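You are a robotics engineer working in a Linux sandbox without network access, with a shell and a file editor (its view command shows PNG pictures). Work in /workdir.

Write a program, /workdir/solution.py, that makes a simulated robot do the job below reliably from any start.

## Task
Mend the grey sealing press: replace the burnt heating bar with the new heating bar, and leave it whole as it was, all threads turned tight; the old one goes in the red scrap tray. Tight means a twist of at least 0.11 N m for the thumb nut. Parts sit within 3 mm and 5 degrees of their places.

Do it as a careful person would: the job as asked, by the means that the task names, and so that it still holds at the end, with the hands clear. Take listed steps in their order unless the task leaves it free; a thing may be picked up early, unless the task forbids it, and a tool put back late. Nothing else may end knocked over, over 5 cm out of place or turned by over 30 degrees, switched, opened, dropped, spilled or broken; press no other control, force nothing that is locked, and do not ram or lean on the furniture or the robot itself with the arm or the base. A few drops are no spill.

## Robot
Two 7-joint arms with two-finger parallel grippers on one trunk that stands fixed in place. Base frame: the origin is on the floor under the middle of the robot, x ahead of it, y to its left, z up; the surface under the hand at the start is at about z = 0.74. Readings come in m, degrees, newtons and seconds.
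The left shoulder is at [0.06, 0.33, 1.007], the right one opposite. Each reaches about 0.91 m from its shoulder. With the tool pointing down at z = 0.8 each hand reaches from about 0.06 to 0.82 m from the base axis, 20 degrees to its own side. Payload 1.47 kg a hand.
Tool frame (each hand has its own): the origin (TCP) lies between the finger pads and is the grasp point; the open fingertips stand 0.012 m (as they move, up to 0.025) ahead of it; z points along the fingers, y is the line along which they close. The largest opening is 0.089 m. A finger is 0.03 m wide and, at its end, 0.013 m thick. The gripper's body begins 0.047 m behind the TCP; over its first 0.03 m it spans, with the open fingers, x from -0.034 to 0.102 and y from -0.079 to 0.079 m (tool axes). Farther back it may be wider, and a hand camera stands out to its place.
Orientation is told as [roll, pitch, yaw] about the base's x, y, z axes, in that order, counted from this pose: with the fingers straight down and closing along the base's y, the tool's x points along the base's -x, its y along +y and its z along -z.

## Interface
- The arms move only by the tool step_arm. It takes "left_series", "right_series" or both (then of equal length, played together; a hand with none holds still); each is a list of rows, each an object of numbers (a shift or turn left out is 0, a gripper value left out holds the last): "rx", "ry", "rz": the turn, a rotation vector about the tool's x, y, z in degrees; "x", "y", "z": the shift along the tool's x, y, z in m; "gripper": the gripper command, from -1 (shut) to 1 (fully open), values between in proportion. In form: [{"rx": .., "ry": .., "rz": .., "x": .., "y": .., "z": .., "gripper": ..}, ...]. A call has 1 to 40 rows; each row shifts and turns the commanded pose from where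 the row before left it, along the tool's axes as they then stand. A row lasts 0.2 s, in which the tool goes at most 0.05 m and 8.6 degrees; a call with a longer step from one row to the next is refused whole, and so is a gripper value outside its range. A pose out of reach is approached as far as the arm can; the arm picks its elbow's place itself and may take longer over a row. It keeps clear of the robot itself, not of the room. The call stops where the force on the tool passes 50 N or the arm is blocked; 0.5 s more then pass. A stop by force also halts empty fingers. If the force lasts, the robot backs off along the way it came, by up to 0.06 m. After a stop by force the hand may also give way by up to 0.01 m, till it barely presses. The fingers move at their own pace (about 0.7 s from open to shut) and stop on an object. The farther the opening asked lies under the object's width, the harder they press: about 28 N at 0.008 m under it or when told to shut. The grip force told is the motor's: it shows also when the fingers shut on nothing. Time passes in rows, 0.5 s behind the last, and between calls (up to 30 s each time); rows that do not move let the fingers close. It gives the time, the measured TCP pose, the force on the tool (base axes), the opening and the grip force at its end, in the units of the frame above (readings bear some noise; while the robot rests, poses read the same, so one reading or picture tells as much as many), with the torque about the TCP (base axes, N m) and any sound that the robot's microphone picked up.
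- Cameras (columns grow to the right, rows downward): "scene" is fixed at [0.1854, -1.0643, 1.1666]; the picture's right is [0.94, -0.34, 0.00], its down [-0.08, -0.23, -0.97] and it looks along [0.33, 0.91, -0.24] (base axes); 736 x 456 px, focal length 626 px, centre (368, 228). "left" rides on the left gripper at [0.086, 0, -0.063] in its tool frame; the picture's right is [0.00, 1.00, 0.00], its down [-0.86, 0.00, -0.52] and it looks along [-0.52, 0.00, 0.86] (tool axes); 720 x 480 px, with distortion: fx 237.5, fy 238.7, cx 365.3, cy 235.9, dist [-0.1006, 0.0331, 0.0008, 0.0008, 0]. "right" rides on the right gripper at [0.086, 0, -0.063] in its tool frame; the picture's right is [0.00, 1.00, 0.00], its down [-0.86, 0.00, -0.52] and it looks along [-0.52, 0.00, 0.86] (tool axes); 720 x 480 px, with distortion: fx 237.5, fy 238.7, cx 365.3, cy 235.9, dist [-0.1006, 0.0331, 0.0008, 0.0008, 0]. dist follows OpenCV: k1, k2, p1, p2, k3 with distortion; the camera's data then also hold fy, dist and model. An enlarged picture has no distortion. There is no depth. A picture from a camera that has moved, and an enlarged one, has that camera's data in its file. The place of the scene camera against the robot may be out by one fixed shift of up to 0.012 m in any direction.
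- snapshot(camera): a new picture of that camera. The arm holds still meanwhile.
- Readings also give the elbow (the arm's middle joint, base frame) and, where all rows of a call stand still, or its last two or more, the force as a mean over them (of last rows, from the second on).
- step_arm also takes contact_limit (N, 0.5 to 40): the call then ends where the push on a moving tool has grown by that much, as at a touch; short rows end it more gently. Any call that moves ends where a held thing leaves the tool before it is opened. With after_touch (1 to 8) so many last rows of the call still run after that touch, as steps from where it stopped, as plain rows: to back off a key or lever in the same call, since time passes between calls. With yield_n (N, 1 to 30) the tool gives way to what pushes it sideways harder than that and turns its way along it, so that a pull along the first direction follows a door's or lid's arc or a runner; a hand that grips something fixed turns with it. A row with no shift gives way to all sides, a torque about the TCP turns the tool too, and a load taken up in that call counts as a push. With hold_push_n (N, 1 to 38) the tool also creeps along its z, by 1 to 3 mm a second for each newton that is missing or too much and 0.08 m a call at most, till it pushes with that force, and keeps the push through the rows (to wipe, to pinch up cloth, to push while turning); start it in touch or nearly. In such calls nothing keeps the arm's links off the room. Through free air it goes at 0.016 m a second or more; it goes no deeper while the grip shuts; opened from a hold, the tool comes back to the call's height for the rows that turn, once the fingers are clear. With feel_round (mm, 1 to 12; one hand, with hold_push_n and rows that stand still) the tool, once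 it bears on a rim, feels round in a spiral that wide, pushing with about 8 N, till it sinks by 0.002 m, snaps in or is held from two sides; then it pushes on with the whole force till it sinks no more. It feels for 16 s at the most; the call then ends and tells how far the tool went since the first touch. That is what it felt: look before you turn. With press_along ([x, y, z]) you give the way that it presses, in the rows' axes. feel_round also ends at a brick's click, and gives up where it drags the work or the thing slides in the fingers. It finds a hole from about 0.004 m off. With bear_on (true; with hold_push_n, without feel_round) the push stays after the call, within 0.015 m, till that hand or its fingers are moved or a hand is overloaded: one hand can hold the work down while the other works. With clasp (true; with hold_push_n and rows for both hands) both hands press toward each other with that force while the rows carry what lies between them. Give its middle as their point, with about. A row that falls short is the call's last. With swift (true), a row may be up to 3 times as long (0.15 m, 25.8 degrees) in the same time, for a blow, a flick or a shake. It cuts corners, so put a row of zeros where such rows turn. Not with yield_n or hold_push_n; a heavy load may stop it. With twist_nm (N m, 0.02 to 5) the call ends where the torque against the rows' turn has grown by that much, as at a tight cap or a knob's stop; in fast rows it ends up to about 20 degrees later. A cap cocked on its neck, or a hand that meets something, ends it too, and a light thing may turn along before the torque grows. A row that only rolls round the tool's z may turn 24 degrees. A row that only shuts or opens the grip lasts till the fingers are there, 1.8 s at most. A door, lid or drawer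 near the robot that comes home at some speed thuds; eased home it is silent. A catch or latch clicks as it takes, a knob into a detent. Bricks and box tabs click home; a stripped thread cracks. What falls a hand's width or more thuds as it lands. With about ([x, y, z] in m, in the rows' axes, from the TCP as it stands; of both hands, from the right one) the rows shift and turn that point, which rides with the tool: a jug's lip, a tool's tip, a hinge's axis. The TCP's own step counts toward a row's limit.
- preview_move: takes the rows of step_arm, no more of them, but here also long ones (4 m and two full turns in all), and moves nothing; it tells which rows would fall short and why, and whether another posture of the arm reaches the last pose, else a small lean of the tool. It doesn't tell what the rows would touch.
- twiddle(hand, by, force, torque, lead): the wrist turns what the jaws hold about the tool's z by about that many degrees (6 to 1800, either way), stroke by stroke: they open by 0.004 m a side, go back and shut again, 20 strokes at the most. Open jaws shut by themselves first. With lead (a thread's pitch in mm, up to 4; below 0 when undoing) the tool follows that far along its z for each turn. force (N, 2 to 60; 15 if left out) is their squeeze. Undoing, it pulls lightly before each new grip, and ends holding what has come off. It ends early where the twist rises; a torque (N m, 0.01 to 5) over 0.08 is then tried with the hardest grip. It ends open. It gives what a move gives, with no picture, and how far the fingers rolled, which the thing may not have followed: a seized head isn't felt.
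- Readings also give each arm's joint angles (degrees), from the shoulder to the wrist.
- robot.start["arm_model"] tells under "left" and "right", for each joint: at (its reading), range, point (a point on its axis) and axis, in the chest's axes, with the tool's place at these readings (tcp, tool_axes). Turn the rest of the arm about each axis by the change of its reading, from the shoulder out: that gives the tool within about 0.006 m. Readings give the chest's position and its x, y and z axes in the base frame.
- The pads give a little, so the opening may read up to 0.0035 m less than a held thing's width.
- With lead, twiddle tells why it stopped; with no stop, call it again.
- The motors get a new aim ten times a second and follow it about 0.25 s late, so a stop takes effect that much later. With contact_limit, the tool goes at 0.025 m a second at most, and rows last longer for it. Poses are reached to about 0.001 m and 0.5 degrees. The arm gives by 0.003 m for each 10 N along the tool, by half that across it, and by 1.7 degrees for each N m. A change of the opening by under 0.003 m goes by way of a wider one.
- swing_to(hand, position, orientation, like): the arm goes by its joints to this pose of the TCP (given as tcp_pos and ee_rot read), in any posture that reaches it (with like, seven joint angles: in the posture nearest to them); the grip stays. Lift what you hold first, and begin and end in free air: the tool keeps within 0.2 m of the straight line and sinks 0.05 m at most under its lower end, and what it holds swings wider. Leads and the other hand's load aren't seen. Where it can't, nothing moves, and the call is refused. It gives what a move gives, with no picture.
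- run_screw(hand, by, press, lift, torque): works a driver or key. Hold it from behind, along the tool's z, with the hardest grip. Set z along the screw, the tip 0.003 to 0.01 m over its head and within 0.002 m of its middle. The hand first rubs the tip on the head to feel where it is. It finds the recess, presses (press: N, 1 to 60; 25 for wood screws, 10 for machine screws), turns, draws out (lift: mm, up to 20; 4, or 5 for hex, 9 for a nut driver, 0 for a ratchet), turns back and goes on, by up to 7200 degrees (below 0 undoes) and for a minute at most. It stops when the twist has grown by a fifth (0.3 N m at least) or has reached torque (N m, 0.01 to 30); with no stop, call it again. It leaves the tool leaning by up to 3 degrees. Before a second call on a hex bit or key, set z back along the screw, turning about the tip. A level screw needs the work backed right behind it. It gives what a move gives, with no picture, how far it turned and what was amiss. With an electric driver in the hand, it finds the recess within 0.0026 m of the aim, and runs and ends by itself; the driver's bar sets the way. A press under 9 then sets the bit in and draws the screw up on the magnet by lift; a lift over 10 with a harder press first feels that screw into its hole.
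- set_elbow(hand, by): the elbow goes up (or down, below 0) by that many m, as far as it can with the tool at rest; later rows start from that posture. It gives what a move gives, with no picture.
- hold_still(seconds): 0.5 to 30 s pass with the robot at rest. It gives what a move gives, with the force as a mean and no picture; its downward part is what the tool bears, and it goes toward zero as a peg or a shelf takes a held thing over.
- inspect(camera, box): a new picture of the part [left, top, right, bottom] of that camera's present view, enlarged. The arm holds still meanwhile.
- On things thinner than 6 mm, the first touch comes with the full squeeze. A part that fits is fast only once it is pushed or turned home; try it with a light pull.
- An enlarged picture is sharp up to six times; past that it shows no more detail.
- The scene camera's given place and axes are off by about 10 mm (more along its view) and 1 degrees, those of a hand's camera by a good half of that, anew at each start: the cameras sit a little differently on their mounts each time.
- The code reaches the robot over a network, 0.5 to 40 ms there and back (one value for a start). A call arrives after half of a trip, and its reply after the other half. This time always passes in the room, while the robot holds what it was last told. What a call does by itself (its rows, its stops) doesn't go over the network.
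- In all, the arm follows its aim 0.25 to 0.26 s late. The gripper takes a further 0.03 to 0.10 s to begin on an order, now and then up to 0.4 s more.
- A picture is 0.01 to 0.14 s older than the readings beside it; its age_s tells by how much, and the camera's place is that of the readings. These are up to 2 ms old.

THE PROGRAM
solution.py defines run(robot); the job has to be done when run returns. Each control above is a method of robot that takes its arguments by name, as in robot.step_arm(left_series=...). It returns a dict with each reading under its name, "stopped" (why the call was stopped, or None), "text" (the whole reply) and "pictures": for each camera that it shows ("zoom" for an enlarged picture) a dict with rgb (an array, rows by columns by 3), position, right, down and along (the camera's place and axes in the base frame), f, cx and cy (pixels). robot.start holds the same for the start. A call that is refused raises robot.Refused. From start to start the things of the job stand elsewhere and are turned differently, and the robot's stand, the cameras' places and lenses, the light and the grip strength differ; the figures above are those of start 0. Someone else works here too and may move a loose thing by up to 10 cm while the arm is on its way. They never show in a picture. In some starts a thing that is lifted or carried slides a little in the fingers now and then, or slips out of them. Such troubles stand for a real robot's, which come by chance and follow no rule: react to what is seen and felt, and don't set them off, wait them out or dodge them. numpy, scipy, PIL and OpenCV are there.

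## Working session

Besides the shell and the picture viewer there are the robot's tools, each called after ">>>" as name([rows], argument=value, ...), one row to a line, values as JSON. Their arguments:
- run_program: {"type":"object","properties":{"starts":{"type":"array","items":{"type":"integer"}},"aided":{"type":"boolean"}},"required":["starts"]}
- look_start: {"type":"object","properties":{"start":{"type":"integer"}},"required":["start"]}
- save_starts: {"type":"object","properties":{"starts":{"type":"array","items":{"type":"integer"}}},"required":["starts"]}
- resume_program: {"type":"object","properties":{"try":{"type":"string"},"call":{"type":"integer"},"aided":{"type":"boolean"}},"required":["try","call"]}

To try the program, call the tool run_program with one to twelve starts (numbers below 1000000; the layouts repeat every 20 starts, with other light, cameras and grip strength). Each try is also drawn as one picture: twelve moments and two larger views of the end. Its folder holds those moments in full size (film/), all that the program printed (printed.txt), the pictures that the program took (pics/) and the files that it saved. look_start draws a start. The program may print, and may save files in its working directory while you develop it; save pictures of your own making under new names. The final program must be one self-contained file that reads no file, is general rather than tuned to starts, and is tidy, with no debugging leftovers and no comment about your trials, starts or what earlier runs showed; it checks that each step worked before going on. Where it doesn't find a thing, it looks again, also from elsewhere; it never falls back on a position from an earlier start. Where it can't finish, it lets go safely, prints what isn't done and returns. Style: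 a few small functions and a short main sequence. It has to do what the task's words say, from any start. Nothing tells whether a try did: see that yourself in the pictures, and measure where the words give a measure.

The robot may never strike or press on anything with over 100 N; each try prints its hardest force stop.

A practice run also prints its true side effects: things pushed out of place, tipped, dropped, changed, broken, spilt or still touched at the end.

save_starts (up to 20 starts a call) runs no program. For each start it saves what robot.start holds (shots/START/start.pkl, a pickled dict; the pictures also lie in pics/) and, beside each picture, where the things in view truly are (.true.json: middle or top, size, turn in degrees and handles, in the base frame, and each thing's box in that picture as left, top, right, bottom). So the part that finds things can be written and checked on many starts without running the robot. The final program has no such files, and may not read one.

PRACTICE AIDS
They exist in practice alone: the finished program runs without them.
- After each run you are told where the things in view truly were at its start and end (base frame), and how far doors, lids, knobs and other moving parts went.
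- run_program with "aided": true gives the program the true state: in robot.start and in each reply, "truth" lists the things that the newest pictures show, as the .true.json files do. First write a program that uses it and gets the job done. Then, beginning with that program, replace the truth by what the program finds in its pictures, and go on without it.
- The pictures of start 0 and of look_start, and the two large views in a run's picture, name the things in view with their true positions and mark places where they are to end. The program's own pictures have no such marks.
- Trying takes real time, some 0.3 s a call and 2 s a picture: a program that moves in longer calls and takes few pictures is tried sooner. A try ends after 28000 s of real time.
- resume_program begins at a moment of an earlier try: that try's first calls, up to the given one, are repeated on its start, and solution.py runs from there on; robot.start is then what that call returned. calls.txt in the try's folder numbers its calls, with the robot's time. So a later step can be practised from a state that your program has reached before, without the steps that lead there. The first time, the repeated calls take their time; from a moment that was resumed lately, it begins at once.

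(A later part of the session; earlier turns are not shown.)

```bash
cd /workdir; ls; wc -l src/*.py; cat mk.sh xmk.sh; cat src/a_geom.py src/b_view.py
```

```text
dev
ev.sh
lg.sh
m.png
m_scene0.png
m_scene1.png
mk.sh
mont.py
pics
runs
shots
solution.py
src
src_018
src_023
src_024
src_029
src_031
src_031pre
src_033
src_036
src_039
start0
summ.py
xmk.sh
   72 src/a_geom.py
  250 src/b_view.py
  167 src/c_parts.py
  221 src/d_hand.py
  706 src/e_job.py
 1416 total
#!/bin/bash
cd /workdir; cat src/[a-z]_*.py > solution.py; [ "$1" = final ] || cat dev/hook.py >> solution.py; python -m pyflakes solution.py 2>/dev/null; python -m py_compile solution.py && wc -l solution.py; rm -rf __pycache__
#!/bin/bash
# xmk.sh dev/exp.py : src + hook + experiment (defines mend)
cd /workdir; cat src/[a-z]_*.py dev/hook.py "$@" > solution.py; python -m pyflakes solution.py 2>/dev/null | grep -v redefinition; python -m py_compile solution.py && wc -l solution.py; rm -rf __pycache__
"""Replaces the burnt heating bar of the sealing press.

The press is a stack: body, heating bar on two pins, cloth cover on two studs, two thumb nuts, arm in its forks.
The parts are found with the hand cameras, which are calibrated on their own fingers, and are seated by touch.
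"""
import itertools
from dataclasses import dataclass

import cv2
import numpy as np
from scipy.spatial.transform import Rotation

UP = np.array([0.0, 0.0, 1.0])
TABLE = 0.74
RANDOM = np.random.default_rng(0)


# ---------------------------------------------------------------- poses (4 x 4 matrices)

def pose(x=0.0, y=0.0, z=0.0, yaw=0.0):
    return rigid([x, y, z], Rotation.from_euler("z", yaw, degrees=True).as_matrix())


def rigid(position, axes):
    return np.vstack([np.column_stack([axes, position]), [0, 0, 0, 1]])


def nudge(step):
    """The pose for a shift and a rotation vector."""
    return rigid(step[:3], Rotation.from_rotvec(step[3:]).as_matrix())


def leaning(roll=0.0, pitch=0.0):
    return nudge(np.radians([0, 0, 0, roll, pitch, 0]))


def levelled(frame):
    return pose(*frame[:3, 3], yaw_of(frame))


def between(a, b):
    """The shift and rotation vector that lead from pose a to pose b, in a's axes."""
    change = np.linalg.inv(a) @ b
    return np.r_[change[:3, 3], Rotation.from_matrix(change[:3, :3]).as_rotvec()]


def stages(start, end, pace, turn):
    """Poses on the straight way to an end, at most pace (m) and turn (degrees) apart."""
    way = between(start, end)
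    count = int(max(np.linalg.norm(way[:3]) / pace, np.degrees(np.linalg.norm(way[3:])) / turn)) + 1
    return [start @ nudge(way * (i + 1) / count) for i in range(count)]


def carried(frame, points):
    return np.asarray(points) @ frame[:3, :3].T + frame[:3, 3]


def yaw_of(frame):
    return np.degrees(np.arctan2(frame[1, 0], frame[0, 0]))


def apart(a, b):
    """The level distance between two poses."""
    return np.linalg.norm(a[:2, 3] - b[:2, 3])


def unit(vectors):
    return vectors / np.linalg.norm(vectors, axis=-1, keepdims=True)


def lattice(xs, ys, zs):
    return np.array([(x, y, z) for x in xs for y in ys for z in zs], float)


# ---------------------------------------------------------------- pictures

SHADES = {  # each is low on the bare bench and near 1 on its material
    "brass": lambda r, g, b: (g - b) / np.clip(g, 0.3, 0.8) / 0.6,
    "cloth": lambda r, g, b: np.minimum((r - b) / (r + 0.1), 2 * (g - b) / (g + 0.1)) / 0.36,
    "red": lambda r, g, b: (r - 1.3 * g) / (r + 0.1) / 0.35,
    "black": lambda r, g, b: (0.66 - np.maximum(r, g)) / 0.4,
    "pale": lambda r, g, b: (g - 0.8) / 0.6,
    "brown": lambda r, g, b: np.minimum(1.4 - np.hypot((r - g) / (r + 0.1) - 0.12, (g - b) / (g + 0.1) - 0.08) / 0.08,
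                                        (1.2 - r) / 0.25),
    "green": lambda r, g, b: (g - r) / (g + 0.1) / 0.04,
}


def bench_colour(rgb):
    pixels = rgb.reshape(-1, 3).astype(float)
    grey = (pixels.max(axis=1) < 1.25 * pixels.min(axis=1)) & (pixels.min(axis=1) > 0.6 * np.median(pixels))
    return np.median(pixels[grey], axis=0)


class View:
    """An undistorted picture, white-balanced on the bench, and its camera's pose."""

    def __init__(self, picture, camera, tint):
        self.rgb = (picture["rgb"] / tint).astype(np.float32)
        self.camera, self.eye = camera, camera[:3, 3]
        self.focal = picture["f"]
        self.centre = np.array([picture["cx"], picture["cy"]]) - 0.5
        self.clear = np.ones(self.rgb.shape[:2], np.float32)

    def pixels(self, points):
        local = carried(np.linalg.inv(self.camera), points)
        return (self.centre + self.focal * local[..., :2] / np.maximum(local[..., 2:], 0.005)).astype(np.float32)

    def hide(self, points):
        cv2.fillConvexPoly(self.clear, cv2.convexHull(self.pixels(points).astype(np.int32)), 0)

    def colours(self, points):
        """The colours at a 2-D array of points, and which of these are in sight."""
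        at = self.pixels(points)
        rgb, clear = (cv2.remap(layer, at, None, cv2.INTER_LINEAR) for layer in (self.rgb, self.clear))
        return rgb, clear > 0.99

    def shade(self, name, points):
        rgb, seen = self.colours(points)
        return np.clip(SHADES[name](*np.moveaxis(rgb, -1, 0)), 0, 1), seen


def mean_shade(shade, views, points):
    """A shade at a 2-D array of points, as the mean of the views that see each."""
    values, seen = zip(*(view.shade(shade, points) for view in views))
    return np.sum(np.multiply(values, seen), axis=0) / np.maximum(np.sum(seen, axis=0, dtype=np.float32), 1)


# ---------------------------------------------------------------- fits to close pictures

@dataclass
class Outline:
    """Points on an edge, run anticlockwise round a shade."""
    shade: str
    points: np.ndarray
    tangents: np.ndarray
    wall: float = 0.0  # the height of the side below the edge
    rounding: float = 0.0  # the radius by which the surface stands off from the points


def lines(shade, segments, **options):
    segments = np.array(segments, float)
    points = np.concatenate([np.linspace(start, end, 24) for start, end in segments])
    return Outline(shade, points, np.repeat(unit(segments[:, 1] - segments[:, 0]), 24, axis=0), **options)


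def sides(shade, back, front, y, z, **options):
    return lines(shade, [[(back, -y, z), (front, -y, z)], [(front, y, z), (back, y, z)]], **options)


def ends(shade, back, front, y, z, **options):
    return lines(shade, [[(back, y, z), (back, -y, z)], [(front, -y, z), (front, y, z)]], **options)


def ring(x, radius, z, count):
    angles = np.linspace(0, 2 * np.pi, count, endpoint=False)
    return np.column_stack([x + radius * np.cos(angles), radius * np.sin(angles), np.full(count, z)])


def circle(shade, x, radius, z, **options):
    return Outline(shade, ring(x, radius, z, 32), np.cross(UP, ring(0, 1, 0, 32)), **options)


def edges(outline, frame, view, reach):
    """Look across the outline for its edge: the points in sight, the ways across, the offsets, the contrasts."""
    points, tangents = carried(frame, outline.points), outline.tangents @ frame[:3, :3].T
    facing = np.sum(np.cross(tangents, frame[:3, 2]) * (view.eye - points), axis=1) > 0
    points = points - np.outer(facing * outline.wall, frame[:3, 2])
    across = unit(np.cross(points - view.eye, tangents))
    points = points + outline.rounding * across
    offsets = np.linspace(-1.5 * reach, 1.5 * reach, 61)
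    profile, seen = view.shade(outline.shade, points[:, None] + offsets[:, None] * across[:, None])
    fall = cv2.filter2D(profile, -1, np.array([[1, 2, 2, 1, 0, -1, -2, -2, -1]]) / 6)[:, 10:-10]
    near = fall >= 0.7 * fall.max(axis=1, keepdims=True)
    near &= np.abs(np.arange(41) - fall.argmax(axis=1)[:, None]) < 8
    offset = np.sum(near * fall * offsets[10:-10], axis=1) / np.maximum(np.sum(near * fall, axis=1), 1e-6)
    seen = seen[:, 10:-10].all(axis=1)
    return points[seen], across[seen], offset[seen], fall.max(axis=1)[seen]


def agreement(outlines, frame, views):
    """The share of its points in sight that lie on an edge, as the mean of the outlines."""
    shares = []
    for outline in outlines:
        _, _, offset, contrast = map(np.concatenate, zip(*(edges(outline, frame, view, 0.002) for view in views)))
        shares.append(np.sum((np.abs(offset) < 0.0009) & (contrast > 0.08)) / max(len(offset), 16))
    return np.mean(shares)


def fit(outlines, views, start, freedom, reach):
    """Shift and turn a frame, by about its freedom (m, degrees), till its outlines lie on edges within reach."""
    stiffness = 0.0003 / np.maximum(np.r_[freedom[:3], np.radians(freedom[3:])], 1e-7)
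    frame = start
    for reach in np.r_[reach, np.geomspace(reach, 0.001, 6), 0.001]:
        found = [edges(outline, frame, view, reach) for view in views for outline in outlines]
        points, across, offset, contrast = map(np.concatenate, zip(*found))
        slopes = np.hstack([across @ frame[:3, :3], np.cross(points - frame[:3, 3], across) @ frame[:3, :3]])
        step = np.zeros(6)
        for scale in (1.0, 0.5, 0.25, 0.15, 0.15):
            miss = offset - slopes @ step
            weight = np.clip(contrast / 0.2, 0, 1) / (1 + (miss / (scale * reach)) ** 2)
            step = np.linalg.solve(slopes.T * weight @ slopes + np.diag(stiffness ** 2),
                                   slopes.T * weight @ offset - stiffness ** 2 * between(start, frame))
        frame = frame @ nudge(step)
    return frame


def best_fit(outlines, views, start, freedom):
    """Of the fits to nearer and to farther edges, the one that agrees best."""
    frames = [fit(outlines, views, start, freedom, reach) for reach in (0.002, 0.005, 0.01)]
    return max(frames, key=lambda frame: agreement(outlines, frame, views))


def roughness(views, frame, half_side):
    """How much the brightness varies from millimetre to millimetre over a square, in the calmest view."""
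    span = np.arange(-half_side, half_side, 0.001)
    points = carried(frame, lattice(span, span, [0])).reshape(len(span), -1, 3)
    return min(np.hypot(*np.gradient(np.log(view.colours(points)[0][..., 0] + 0.02))).mean() for view in views)


def likeness(marks, views, positions, axes):
    """How well the views show all of the marks, for each of many frames."""
    contrasts = []
    for shade, on, off in marks:
        points = positions[:, None] + np.vstack([on, off]) @ axes.transpose(0, 2, 1)
        values = mean_shade(shade, views, points)
        contrasts.append(values[:, :len(on)].mean(axis=1) - values[:, len(on):].mean(axis=1))
    return np.prod(np.maximum(contrasts, 0.01), axis=0) ** (1 / len(marks))


def home_in(marks, views, guess, overhang):
    """The likeliest frame for marks that may slope, found by drawing ever closer samples: its score and the frame."""
    mean = np.r_[guess[:3, 3], np.radians(yaw_of(guess)), 0]
    spread = np.diag(np.r_[[0.005 + 0.1 * overhang] * 3, 0.013 / (overhang + 0.013), 0.2] ** 2)
    for count in (6000, 3000, *[600] * 12):
        samples = RANDOM.multivariate_normal(mean, spread, count)
        samples[:, 4] = np.clip(samples[:, 4], -0.7, 0.7)
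        samples[:, 2] = np.maximum(samples[:, 2], TABLE + overhang * np.abs(np.sin(samples[:, 4])))
        scores = likeness(marks, views, samples[:, :3], Rotation.from_euler("ZY", samples[:, 3:]).as_matrix())
        best = np.argsort(scores)[-40:]
        mean, spread = samples[best].mean(axis=0), 1.5 * np.cov(samples[best].T)
    return scores[best].mean(), rigid(mean[:3], Rotation.from_euler("ZY", mean[3:]).as_matrix())


# ---------------------------------------------------------------- charts of the bench, from wide pictures

CELL = 0.002
GRID = np.array([lattice([x], np.arange(-0.56, 0.44, CELL), [0]) for x in np.arange(0.24, 0.78, CELL)])


def distances(point):
    return np.linalg.norm(GRID[..., :2] - point[:2], axis=-1)


def cells_of(points):
    return np.round((points - GRID[0, 0])[..., :2] / CELL).astype(np.int32)


def read_off(chart, points):
    cells = np.clip(cells_of(points), 0, np.array(chart.shape) - 1)
    return chart[cells[..., 0], cells[..., 1]]


def covered(points):
    """A chart of what lies within the hull of some points."""
    hull = cv2.convexHull(cells_of(points)[:, ::-1].copy())
    return cv2.fillConvexPoly(np.zeros(GRID.shape[:2], np.uint8), hull, 1) > 0


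def widened(chart, margin):
    return cv2.dilate(chart.astype(np.float32), np.ones([2 * round(margin / CELL) + 1] * 2))


def clearance(free):
    """A chart of how far it is to the nearest cell that is not free."""
    return cv2.distanceTransform(np.pad(np.uint8(free), 1), cv2.DIST_L2, 5)[1:-1, 1:-1] * CELL


def shifted(chart, offsets):
    """For each offset, the chart as read that far from each of its cells."""
    cells = np.round(offsets[:, :2] / CELL).astype(int)
    margin, (rows, columns) = np.abs(cells).max(), chart.shape
    padded = np.pad(chart, margin)
    return [padded[i:i + rows, j:j + columns] for i, j in cells + margin]


def best_frame(score, yaws, z):
    """The highest score in the charts that a function gives for some yaws, and its frame."""
    best, cell, yaw = max((chart.max(), chart.argmax(), yaw) for yaw, chart in zip(yaws, map(score, yaws)))
    return best, pose(*GRID.reshape(-1, 3)[cell, :2], z, yaw)


def search(marks, period, views, z, bias, contrast=1.0):
    """Where something that lies at a height shows all of its marks best: the score and the frame."""
    charts = [mean_shade(shade, views, GRID + UP * (z + on[0, 2])) for shade, on, _ in marks]

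    def mean(chart, yaw, points):
        return sum(shifted(chart, carried(pose(yaw=yaw), points))) / len(points)

    def score(yaw):
        contrasts = [mean(chart, yaw, on) - mean(chart, yaw, off) for chart, (_, on, off) in zip(charts, marks)]
        return np.min(contrasts, axis=0) / contrast + bias

    return best_frame(score, range(0, period, 3) if period > 90 else [0], z)


def bare_table(views):
    """Charts of where the grey bench lies bare, and the wooden table beside it."""
    bench, wood = np.zeros((2, *GRID.shape[:2]), bool)
    for view in views:
        rgb, seen = view.colours(GRID + UP * TABLE)
        r, g, b = np.moveaxis(cv2.GaussianBlur(rgb, (0, 0), 1) + 0.01, -1, 0)
        smooth = np.hypot(*np.gradient(np.log(g))) < 0.02
        bench |= wide_patches(seen & smooth & (np.abs(r / b - 1) < 0.12) & (g > 0.7))
        wood |= wide_patches(seen & (np.abs(r / g - 1.25) < 0.22) & (np.abs(b / g - 0.65) < 0.18) & (g > 0.55))
    return bench, wood


def wide_patches(chart):
    opened = cv2.morphologyEx(chart.astype(np.uint8), cv2.MORPH_OPEN, np.ones((7, 7)))
    _, labels, stats, _ = cv2.connectedComponentsWithStats(opened, connectivity=4)
    return (labels > 0) & (stats[labels, cv2.CC_STAT_AREA] * CELL ** 2 > 0.015)
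```

```bash
cd /workdir; cat src/c_parts.py
```

```text
# ---------------------------------------------------------------- the parts

@dataclass(eq=False)
class Lie:
    """How a part looks when it has fallen on its side or back, in a frame under its middle."""
    roll: int  # from upright
    width: float
    contrast: float  # the likeness to expect of its marks
    marks: list


@dataclass(eq=False)
class Shape:
    """A part's looks and measures, in a frame at the middle of its underside whose x runs along it."""
    outlines: list  # edges to fit in close pictures
    marks: list  # a shade, points that have it and points that don't: to find the part in wide pictures
    sights: list  # x and radius of what the close pictures take in
    extent: tuple  # back, front, half width, height
    period: int = 180  # it looks the same after a turn by so many degrees
    trust: float = 0.8  # the agreement of its outlines that shows it to be there, upright
    width: float = 0.0  # between the fingers
    grip: float = 0.03  # the TCP's height when it is grasped
    play: float = 0.0  # on its seat
    lies: tuple = ()

    def spine(self):
        back, front, half_width, _ = self.extent
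        return lattice(np.linspace(back + half_width, front - half_width, 21), [0], [0])

    def flanks(self):
        back, front, half_width, _ = self.extent
        return lattice(np.linspace(back, front, 2 + int((front - back) / 0.02)), (-half_width, half_width), [0])

    def turns(self):
        return [pose(yaw=yaw) for yaw in range(0, 360, self.period)]

    def misfit(self, frame, goal):
        """How far its ends are from where they should be."""
        tips = self.spine()[[0, -1]]
        gaps = [carried(frame @ turn, tips) - carried(goal, tips) for turn in self.turns()]
        return np.linalg.norm(gaps, axis=-1).max(axis=1).min()


@dataclass(eq=False)
class Part:
    name: str
    shape: Shape
    levels: tuple  # the heights at which it may stand
    support: "Part" = None  # what it belongs on in the end
    place: np.ndarray = None  # and where, in the frame of that
    frame: np.ndarray = None  # where it was last seen
    lie: Lie = None  # how it lay then, if not upright
    parking: np.ndarray = None  # where it is to lie meanwhile
    tried: tuple = ()  # where the fingers have been at it since it was last picked up
    raked: tuple = ()  # its frame and lie before the stroke that was to shift it, if that was the last thing done

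    def seat(self):
        return self.support.frame @ self.place

    def goal(self):
        return self.seat() if self.parking is None else self.parking

    def aloft(self):
        """Whether it lies on the press, or on something else that is high."""
        return self.frame[2, 3] > TABLE + 0.02

    def opening(self):
        return (self.lie or self.shape).width + 0.014

    def repeats(self, at):
        """How often about the same pose has been tried."""
        return sum(np.linalg.norm((at - old)[:3, 3]) < 0.005 and abs(at[:, 0] @ old[:, 0]) > 0.9 for old in self.tried)


def corners(frame, extent):
    back, front, half_width, height = extent
    return carried(frame, lattice((back, front), (-half_width, half_width), (0, height)))


def spot(x, radius, margin, z):
    return "brass", ring(x, radius, z, 6), ring(x, radius + margin, z, 10)


def eyelet(x):
    return "brass", ring(x, 0.003, 0.009, 6), lattice(np.linspace(0.6 * x, 0.88 * x, 4), [0], [0.009])


def strip(shade, back, front, y, z):
    xs = np.linspace(back + 0.005, front - 0.005, 7)
    beside = lattice(xs, (-y - 0.008, y + 0.008), [z])
    beyond = lattice((back - 0.008, front + 0.008), np.linspace(-y, y, 5), [z])
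    return shade, lattice(xs, (0.005 - y, y - 0.005), [z]), np.vstack([beside, beyond])


def band(shade, back, front, y, z, middle=0.0):
    """Like a strip, but with its points close to the edges."""
    xs, ys = np.linspace(back + 0.003, front - 0.003, 7), middle + y * np.array([-0.6, 0.6])
    beside = lattice(xs, (middle - y - 0.004, middle + y + 0.004), [z])
    beyond = lattice((back - 0.005, front + 0.005), ys, [z])
    return shade, lattice(xs, ys, [z]), np.vstack([beside, beyond])


def joined(mark, on, off):
    return mark[0], np.vstack([mark[1], on]), np.vstack([mark[2], off])


BODY = 0.792  # the top of the press's body, whose frame lies there, with x toward the forks
PIN, STUD, FORK = 0.082, 0.116, 0.17  # along the press
NUT_TIGHT, NUT_LOOSE, ARM_SEAT = 0.003, 0.008, 0.012  # above the body
HANDLE, KNURL = dict(wall=0.008, rounding=0.0087), dict(wall=0.0102, rounding=0.0007)
TABS = (-0.122, -0.108, 0.108, 0.122)  # along the cover
NUT_FLANK = np.vstack([lattice((-0.004, 0, 0.004), (-0.0098, 0.0098), [0.011]),  # knurls and collar, seen from the side
                       lattice([0.0095], (-0.006, 0, 0.006), [0.011])])
NUT_SURROUNDS = (np.vstack([lattice((-0.0095, 0.0155), (-0.007, 0, 0.007), [0.011]),
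                            lattice([0.0105], (-0.011, 0.011), [0.011])]), lattice([0], (-0.015, 0.015), [0.011]))

ARM = Shape(
    outlines=[sides("black", -0.135, -0.07, 0.01, 0.0371, **HANDLE),
              ends("black", -0.141, -0.064, 0.009, 0.0371, **HANDLE)],
    marks=[strip("black", -0.147, -0.057, 0.018, 0.04),
           ("green", lattice(np.linspace(-0.03, 0.12, 8), (-0.006, 0.006), [0.033]), ring(-0.2, 0.02, 0.033, 8))],
    sights=[(-0.1, 0.055)], extent=(-0.15, 0.185, 0.019, 0.045), period=360, trust=0.72, width=0.031, grip=0.034,
    lies=(Lie(180, 0.036, 0.7, [band("black", -0.148, -0.11, 0.018, 0.015), band("red", -0.095, 0.095, 0.0095, 0.042)]),
          *(Lie(90 * side, 0.039, 0.6, [band("black", -0.148, -0.057, 0.014, 0.028, -side * 0.01),
                                        band("green", -0.05, 0.185, 0.012, 0.03, -side * 0.005)]) for side in (-1, 1))))
COVER = Shape(
    outlines=[sides("cloth", -0.093, 0.093, 0.0115, 0.0117), ends("cloth", -0.0978, 0.0978, 0.009, 0.0117)],
    marks=[strip("cloth", -0.098, 0.098, 0.012, 0.012)],
    sights=[(-0.085, 0.035), (0.085, 0.035)], extent=(-0.129, 0.129, 0.013, 0.012),
    trust=0.88, width=0.0253, grip=0.0275, play=0.0015,
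    lies=(Lie(180, 0.025, 0.95, [band("cloth", -0.096, 0.096, 0.009, 0.007)]),
          Lie(90, 0.012, 0.5, [joined(band("pale", -0.098, 0.098, 0.006, 0.025),
                                      lattice(TABS, [0.0048], [0.024]), lattice(TABS, [-0.0048], [0.024]))])))
NEW_BAR, OLD_BAR = (Shape(
    outlines=[circle("brass", x, 0.005, 0.0094) for x in (-PIN, PIN)],
    marks=[eyelet(-PIN), eyelet(PIN), strip(shade, -0.07, 0.07, 0.008, 0.009)],
    sights=[(-PIN, 0.02), (PIN, 0.02)], extent=(-0.092, 0.092, 0.007, 0.009), width=0.0139, grip=0.027, play=0.001,
    lies=(Lie(90, 0.014, contrast, [band(shade, -0.092, 0.092, 0.006, 0.011)]),))
    for shade, contrast in (("pale", 0.6), ("brown", 0.8)))
NUT = Shape(
    outlines=[circle("brass", 0, 0.0106, 0.0148, **KNURL)],
    marks=[spot(0, 0.006, 0.016, 0.012)],
    sights=[(0, 0.025)], extent=(-0.012, 0.012, 0.012, 0.016), period=10, trust=0.65, width=0.0225, grip=0.0315,
    lies=(Lie(180, 0.023, 0.8, [("brass", ring(0, 0.01, 0.006, 16), ring(0, 0.0155, 0.006, 16))]),
          Lie(90, 0.023, 0.8, [("brass", NUT_FLANK, around) for around in NUT_SURROUNDS])))
TRAY = Shape(
    outlines=[sides("red", -0.105, 0.105, 0.0424, 0.021, wall=0.016),
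              ends("red", -0.1224, 0.1224, 0.028, 0.021, wall=0.016)],
    marks=[strip("red", -0.125, 0.125, 0.046, 0.015)],
    sights=[(-0.085, 0.07), (0.085, 0.07)], extent=(-0.123, 0.123, 0.043, 0.022))
PINS = Shape(  # what shows where the press stands when it is bare
    outlines=[circle("brass", x, 0.002, 0.006, wall=0.006) for x in (-PIN, PIN)],
    marks=[spot(x, 0.001, 0.007, 0.003) for x in (-PIN, PIN)],
    sights=NEW_BAR.sights, extent=NEW_BAR.extent)
CLOTH = Shape(  # when its cover is on, one end of which a nut may hide
    outlines=[COVER.outlines[0], lines("cloth", [[(0.0978, -0.009, 0.0117), (0.0978, 0.009, 0.0117)]])],
    marks=COVER.marks, sights=COVER.sights, extent=COVER.extent, play=COVER.play)
NUTS = Shape(  # and when its nuts are on
    outlines=[circle("brass", x, 0.0106, NUT_TIGHT + 0.0148, **KNURL) for x in (-STUD, STUD)],
    marks=[spot(x, 0.006, 0.016, NUT_TIGHT + 0.012) for x in (-STUD, STUD)],
    sights=[(-STUD, 0.025), (STUD, 0.025)], extent=COVER.extent)
PRESS_BLOCKS = ((-0.148, 0.187, 0.041, 0), (-0.11, -0.09, 0.047, -0.015),  # body, knob
                (0.157, 0.187, 0.028, 0.047),  # forks
                (-0.119, -0.113, 0.003, 0.012), (0.113, 0.119, 0.003, 0.012))  # studs
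CARD, TRAY_FLOOR = (-0.06, 0.06, 0.025, 0.012), (-0.118, 0.118, 0.038, 0.004)
```

```bash
cd /workdir; cat src/d_hand.py
```

```text
# ---------------------------------------------------------------- the hands

class Trouble(Exception):
    """A step did not work."""


OPEN = 0.089
TIP = 0.0265  # the fingertips' reach past the TCP, when they are nearly shut
KNUCKLE = 0.058  # how far the fingers' links stand out to each side, just above the TCP
REACH = 0.705  # from the shoulder, level, at the height of travel
TRAVEL = 0.90  # the TCP's height at which the fingers clear everything on the bench
HOME_JOINTS = [-22, -31, 0, 130, 0, 81, -142]
TOOL_AXES = np.array([-1, 1, -1, -1, 1, -1])  # a hand's frame here has z up and x the way its camera looks
CAMERA_AXES = Rotation.from_matrix([[0, 0.8559, 0.5172], [1, 0, 0], [0, 0.5172, -0.8559]])
MOUNT = rigid([-0.086, 0, 0.063], CAMERA_AXES.as_matrix())
WIDE_BOX, FINGER_BOXES = (120, 0, 600, 320), ((20, 260, 350, 480), (380, 260, 710, 480))
FINGER_EDGES = np.array([  # the silhouette of one open finger, as its camera sees it
    [(-16.41, 51.11, 2.45), (-15.96, 51.36, -9.05)], [(-8.83, 57.82, 26.06), (-8.15, 58.2, 8.06)],
    [(-15.63, 51.18, -10.12), (-15.57, 46.99, -10.18)], [(-10.99, 44.56, -10.9), (10.99, 44.32, -10.43)],
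    [(13.86, 44.34, -6.0), (13.85, 44.33, 22.0)], [(-8.9, 70.98, 41.74), (-9.04, 64.12, 35.11)]]) / 1000
FINGERS = [lines("black", FINGER_EDGES), lines("black", FINGER_EDGES[:, ::-1] * [1, -1, 1])]


def gripper_underside(opening):
    """Points on what of a hand may meet things below it, in its frame."""
    along, pad = np.linspace(-0.015, 0.015, 4), opening / 2
    half = np.vstack([
        lattice(along, (pad - 0.007, pad, pad + 0.007), [-TIP]),  # fingertip, and its way in
        lattice(along, [pad + 0.014], [-0.017]),  # finger
        lattice((-0.01, 0.01), np.linspace(0.03, KNUCKLE, 4), [0.012]),  # links
        lattice((-0.007, 0.007), (0.07, 0.088), [0.044]), lattice((-0.025, 0.025), (0.01, 0.03, 0.05), [0.047]),  # body
        lattice((-0.108, -0.09, -0.07, 0.057), [0.015], [0.066]),  # camera
        lattice(4 * along, (0.02, 0.06), (0.14, 0.2))])  # wrist
    return np.vstack([half, half * [1, -1, 1]])


class Hand:
    def __init__(self, robot, side):
        self.robot, self.side, self.sign = robot, side, 1 if side == "left" else -1
        self.shoulder = np.array([0.06, 0.33 * self.sign])
        self.lens = robot.start["pictures"][side]
        self.mount, self.tint = MOUNT, None
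        self.part, self.held, self.thickness = None, None, None  # what it holds, its frame in the hand's, the opening
        self.read(robot.start)
        self.aim = self.pose

    def read(self, reply):
        position, angles, self.force, self.width, self.joints = (
            np.array(reply[f"{self.side}_{name}"])
            for name in ("tcp_pos", "ee_rot", "contact_force", "gripper_width", "joint angles"))
        self.pose = rigid(position, Rotation.from_euler("xyz", angles, degrees=True).as_matrix())

    def play(self, steps, **options):
        """Play steps (shift and rotation vector each); returns why they were stopped, if they were."""
        rows = [dict(zip(("x", "y", "z", "rx", "ry", "rz"), (np.r_[s[:3], np.degrees(s[3:])] * TOOL_AXES).tolist()))
                for s in steps]
        reply = self.robot.step_arm(**{f"{self.side}_series": rows}, **options)
        self.read(reply)
        for step in steps:
            self.aim = self.aim @ nudge(step)
        if reply["stopped"] or "hold_push_n" in options:
            self.aim = self.pose
        if self.part and self.width < 0.4 * self.thickness:
            lost, self.part, self.aim = self.part, None, self.pose
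            lost.frame = self.pose @ self.held
            raise Trouble(f"the {lost.name} slipped out of the {self.side} hand")
        return reply["stopped"]

    def grip(self, width):
        self.read(self.robot.step_arm(**{f"{self.side}_series": [{"gripper": 2 * width / OPEN - 1}]}))

    def shut_on(self, part):
        """Shut the fingers, and check that they have the part and nothing besides."""
        self.grip(0)
        width = (part.lie or part.shape).width
        if not (0.005 if part.lie else width - 0.004) < self.width < width + 0.004:
            raise Trouble(f"the fingers missed the {part.name}")

    def hold(self, part, frame):
        """Note that the fingers hold a part that has a frame."""
        self.part, self.thickness = part, self.width
        self.held = np.linalg.inv(rigid(self.pose[:3, 3], self.aim[:3, :3])) @ frame
        self.held[1, 3] = 0

    def rest(self):
        self.read(self.robot.hold_still(seconds=0.5))

    def slide(self, *targets, pace=0.04, roll=8.0, **options):
        """Go straight from pose to pose, by pace (m) or roll (degrees) a row; returns why it was stopped, if it was."""
        path = [self.aim]
        for target in targets:
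            way = between(path[-1], target)
            turn = roll if np.abs(way[:5]).max() < 1e-6 else min(roll, 8.0)
            path += stages(path[-1], target, pace, turn)
        steps = [between(a, b) for a, b in zip(path, path[1:])]
        for first in range(0, len(steps), 40):
            if stopped := self.play(steps[first:first + 40], **options):
                return stopped
        return None

    def go(self, *targets, **options):
        stopped = self.slide(*targets, **options)
        if stopped or np.linalg.norm(between(self.pose, targets[-1])[:3]) > 0.008:
            self.aim = self.pose
            raise Trouble(f"the {self.side} hand fell short: {stopped or 'out of reach'}")

    def settle(self, target, within=0.0005):
        """Go to a pose nearby, and take out what the joints' friction leaves."""
        for _ in range(6):
            self.go(target, pace=0.01)
            miss = between(self.pose, target)
            if max(np.abs(miss[:3]).max(), 0.1 * abs(miss[5])) < within:
                break
            self.aim = self.aim @ nudge(0.5 * between(self.aim, self.pose))

    def wind(self, frame):
        """A yaw, counted the way in which this wrist can turn far."""
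        return (self.sign * yaw_of(frame) + 30) % 360 - 30

    def span(self, points):
        """How far the arm stretches to have its wrist over points; far across the chest it needs more."""
        across = np.maximum(-self.sign * points[..., 1] - 0.18, 0)
        return np.linalg.norm(points[..., :2] - self.shoulder, axis=-1) + across

    def reach(self, frame):
        return self.span(carried(frame, 0.2 * UP))

    def nearest(self, frame):
        """A pose, drawn toward the shoulder till it is in easy reach."""
        return pose(*unit(self.shoulder - frame[:2, 3]) * max(0, self.reach(frame) + 0.015 - REACH)) @ frame

    def reaches(self, frame):
        return self.reach(frame) < REACH + 0.03

    def twist(self, frame):
        return abs(self.wind(frame) - 80) / 4000

    def strain(self, frame):
        reach = self.reach(frame)
        return max(reach, 0.7 - reach) + (not self.reaches(frame)) + self.twist(frame)

    def rise(self):
        if (height := TRAVEL - self.aim[2, 3]) > 0.005:
            self.go(pose(z=height / 2) @ self.aim, self.nearest(pose(z=height) @ self.aim), pace=0.02)

    def route(self, target):
        """Poses that lead to a target and make wide turns well short of what stands behind the press."""
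        first, last = (np.array([min(end[0, 3], 0.5), *end[1:3, 3], self.wind(end)]) for end in (self.aim, target))
        turn = abs(last[3] - first[3])
        stations = np.linspace(first, last, 2 + int(turn / 150)) if turn > 30 else []
        return [pose(x, y, z, self.sign * wind) for x, y, z, wind in stations] + [target]

    def travel(self, target):
        """Rise and cross over to above a pose."""
        self.rise()
        target = self.nearest(pose(z=max(0, TRAVEL - target[2, 3])) @ target)
        if np.linalg.norm(between(self.aim, target)) > 0.005:
            self.go(*self.route(target))
            self.aim = self.aim @ nudge(0.3 * between(self.aim, self.pose))

    def withdraw(self):
        """Go aside, and there bring back an elbow that has wandered."""
        home = pose(0.36, 0.45 * self.sign, 1.06, 60 * self.sign)
        try:
            self.travel(home)
        except Trouble:  # a joint at its end may keep the hand from turning
            self.slide(*(rigid([*end[:2, 3], home[2, 3]], self.aim[:3, :3]) for end in (self.aim, home)))
        if abs(self.joints[2]) > 20 or np.linalg.norm(between(self.pose, home)) > 0.1:
            try:
                self.read(self.robot.swing_to(hand=self.side, position=home[:3, 3].tolist(),
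                                              orientation=[0, 0, yaw_of(home)], like=HOME_JOINTS))
            except self.robot.Refused:
                self.read(self.robot.set_elbow(hand=self.side, by=-0.15))
            self.aim = self.pose

    def picture(self, box):
        picture = self.robot.inspect(camera=self.side, box=[int(side) for side in box])["pictures"]["zoom"]
        axes = Rotation.from_matrix(np.column_stack([picture[name] for name in ("right", "down", "along")]))
        self.pose = rigid(self.pose[:3, 3], axes.as_matrix() @ MOUNT[:3, :3].T)
        return picture

    def calibrate(self, station):
        """Find how the camera sits on the hand from its open fingers, seen against two backgrounds."""
        pictures = [self.picture(box) for box in FINGER_BOXES]
        self.travel(station)
        self.rest()
        self.tint = bench_colour(self.picture(WIDE_BOX)["rgb"])
        views = [View(picture, MOUNT, self.tint) for picture in pictures + [self.picture(box) for box in FINGER_BOXES]]
        fingers = pose()
        for reach in (0.012, 0.002):
            fingers = fit(FINGERS, views, fingers, [0.01] * 3 + [2] * 3, reach)
        if agreement(FINGERS, fingers, views) < 0.75:
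            raise Trouble(f"the {self.side} camera does not make out its fingers")
        self.mount = np.linalg.inv(fingers) @ MOUNT

    def view(self, box):
        """An enlarged picture of a box of the camera's view, with what the gripper hides marked."""
        view = View(self.picture(box), self.pose @ self.mount, self.tint)
        pad, tip = self.width / 2, 0.027 - 22 * (self.width / 2) ** 2.36
        blocks = [lattice((-0.034, 0.1), (-0.06, 0.06), (0.047, 0.06))]
        for side in (-1, 1):
            blocks.append(lattice((-0.016, 0.016), (side * pad, side * (pad + 0.011)), (-tip, 0.047)))
            blocks.append(lattice((-0.016, 0.016), (side * (pad + 0.005), side * (pad + 0.03)), (0.037 - tip, 0.047)))
        for block in blocks:
            view.hide(carried(self.pose, block))
        return view

    def close_views(self, shape, frame, sights):
        """Enlarged views of places along a part."""
        self.rest()
        views = []
        for along, radius in sights:
            x, y, depth = carried(np.linalg.inv(self.pose @ self.mount) @ frame, [along, 0, shape.extent[3]])
            spread = (x * x + y * y) / depth ** 2
            scale = self.lens["f"] * (1 + self.lens["dist"][0] * spread + self.lens["dist"][1] * spread ** 2) / depth
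            half = np.clip(scale * radius * np.sqrt(1 + spread), 40, 240) * np.array([1.5, 1])
            middle = np.clip([self.lens["cx"] + scale * x, self.lens["cy"] + scale * y], half, [720, 480] - half)
            views.append(self.view([*(middle - half), *(middle + half)]))
        return views
```

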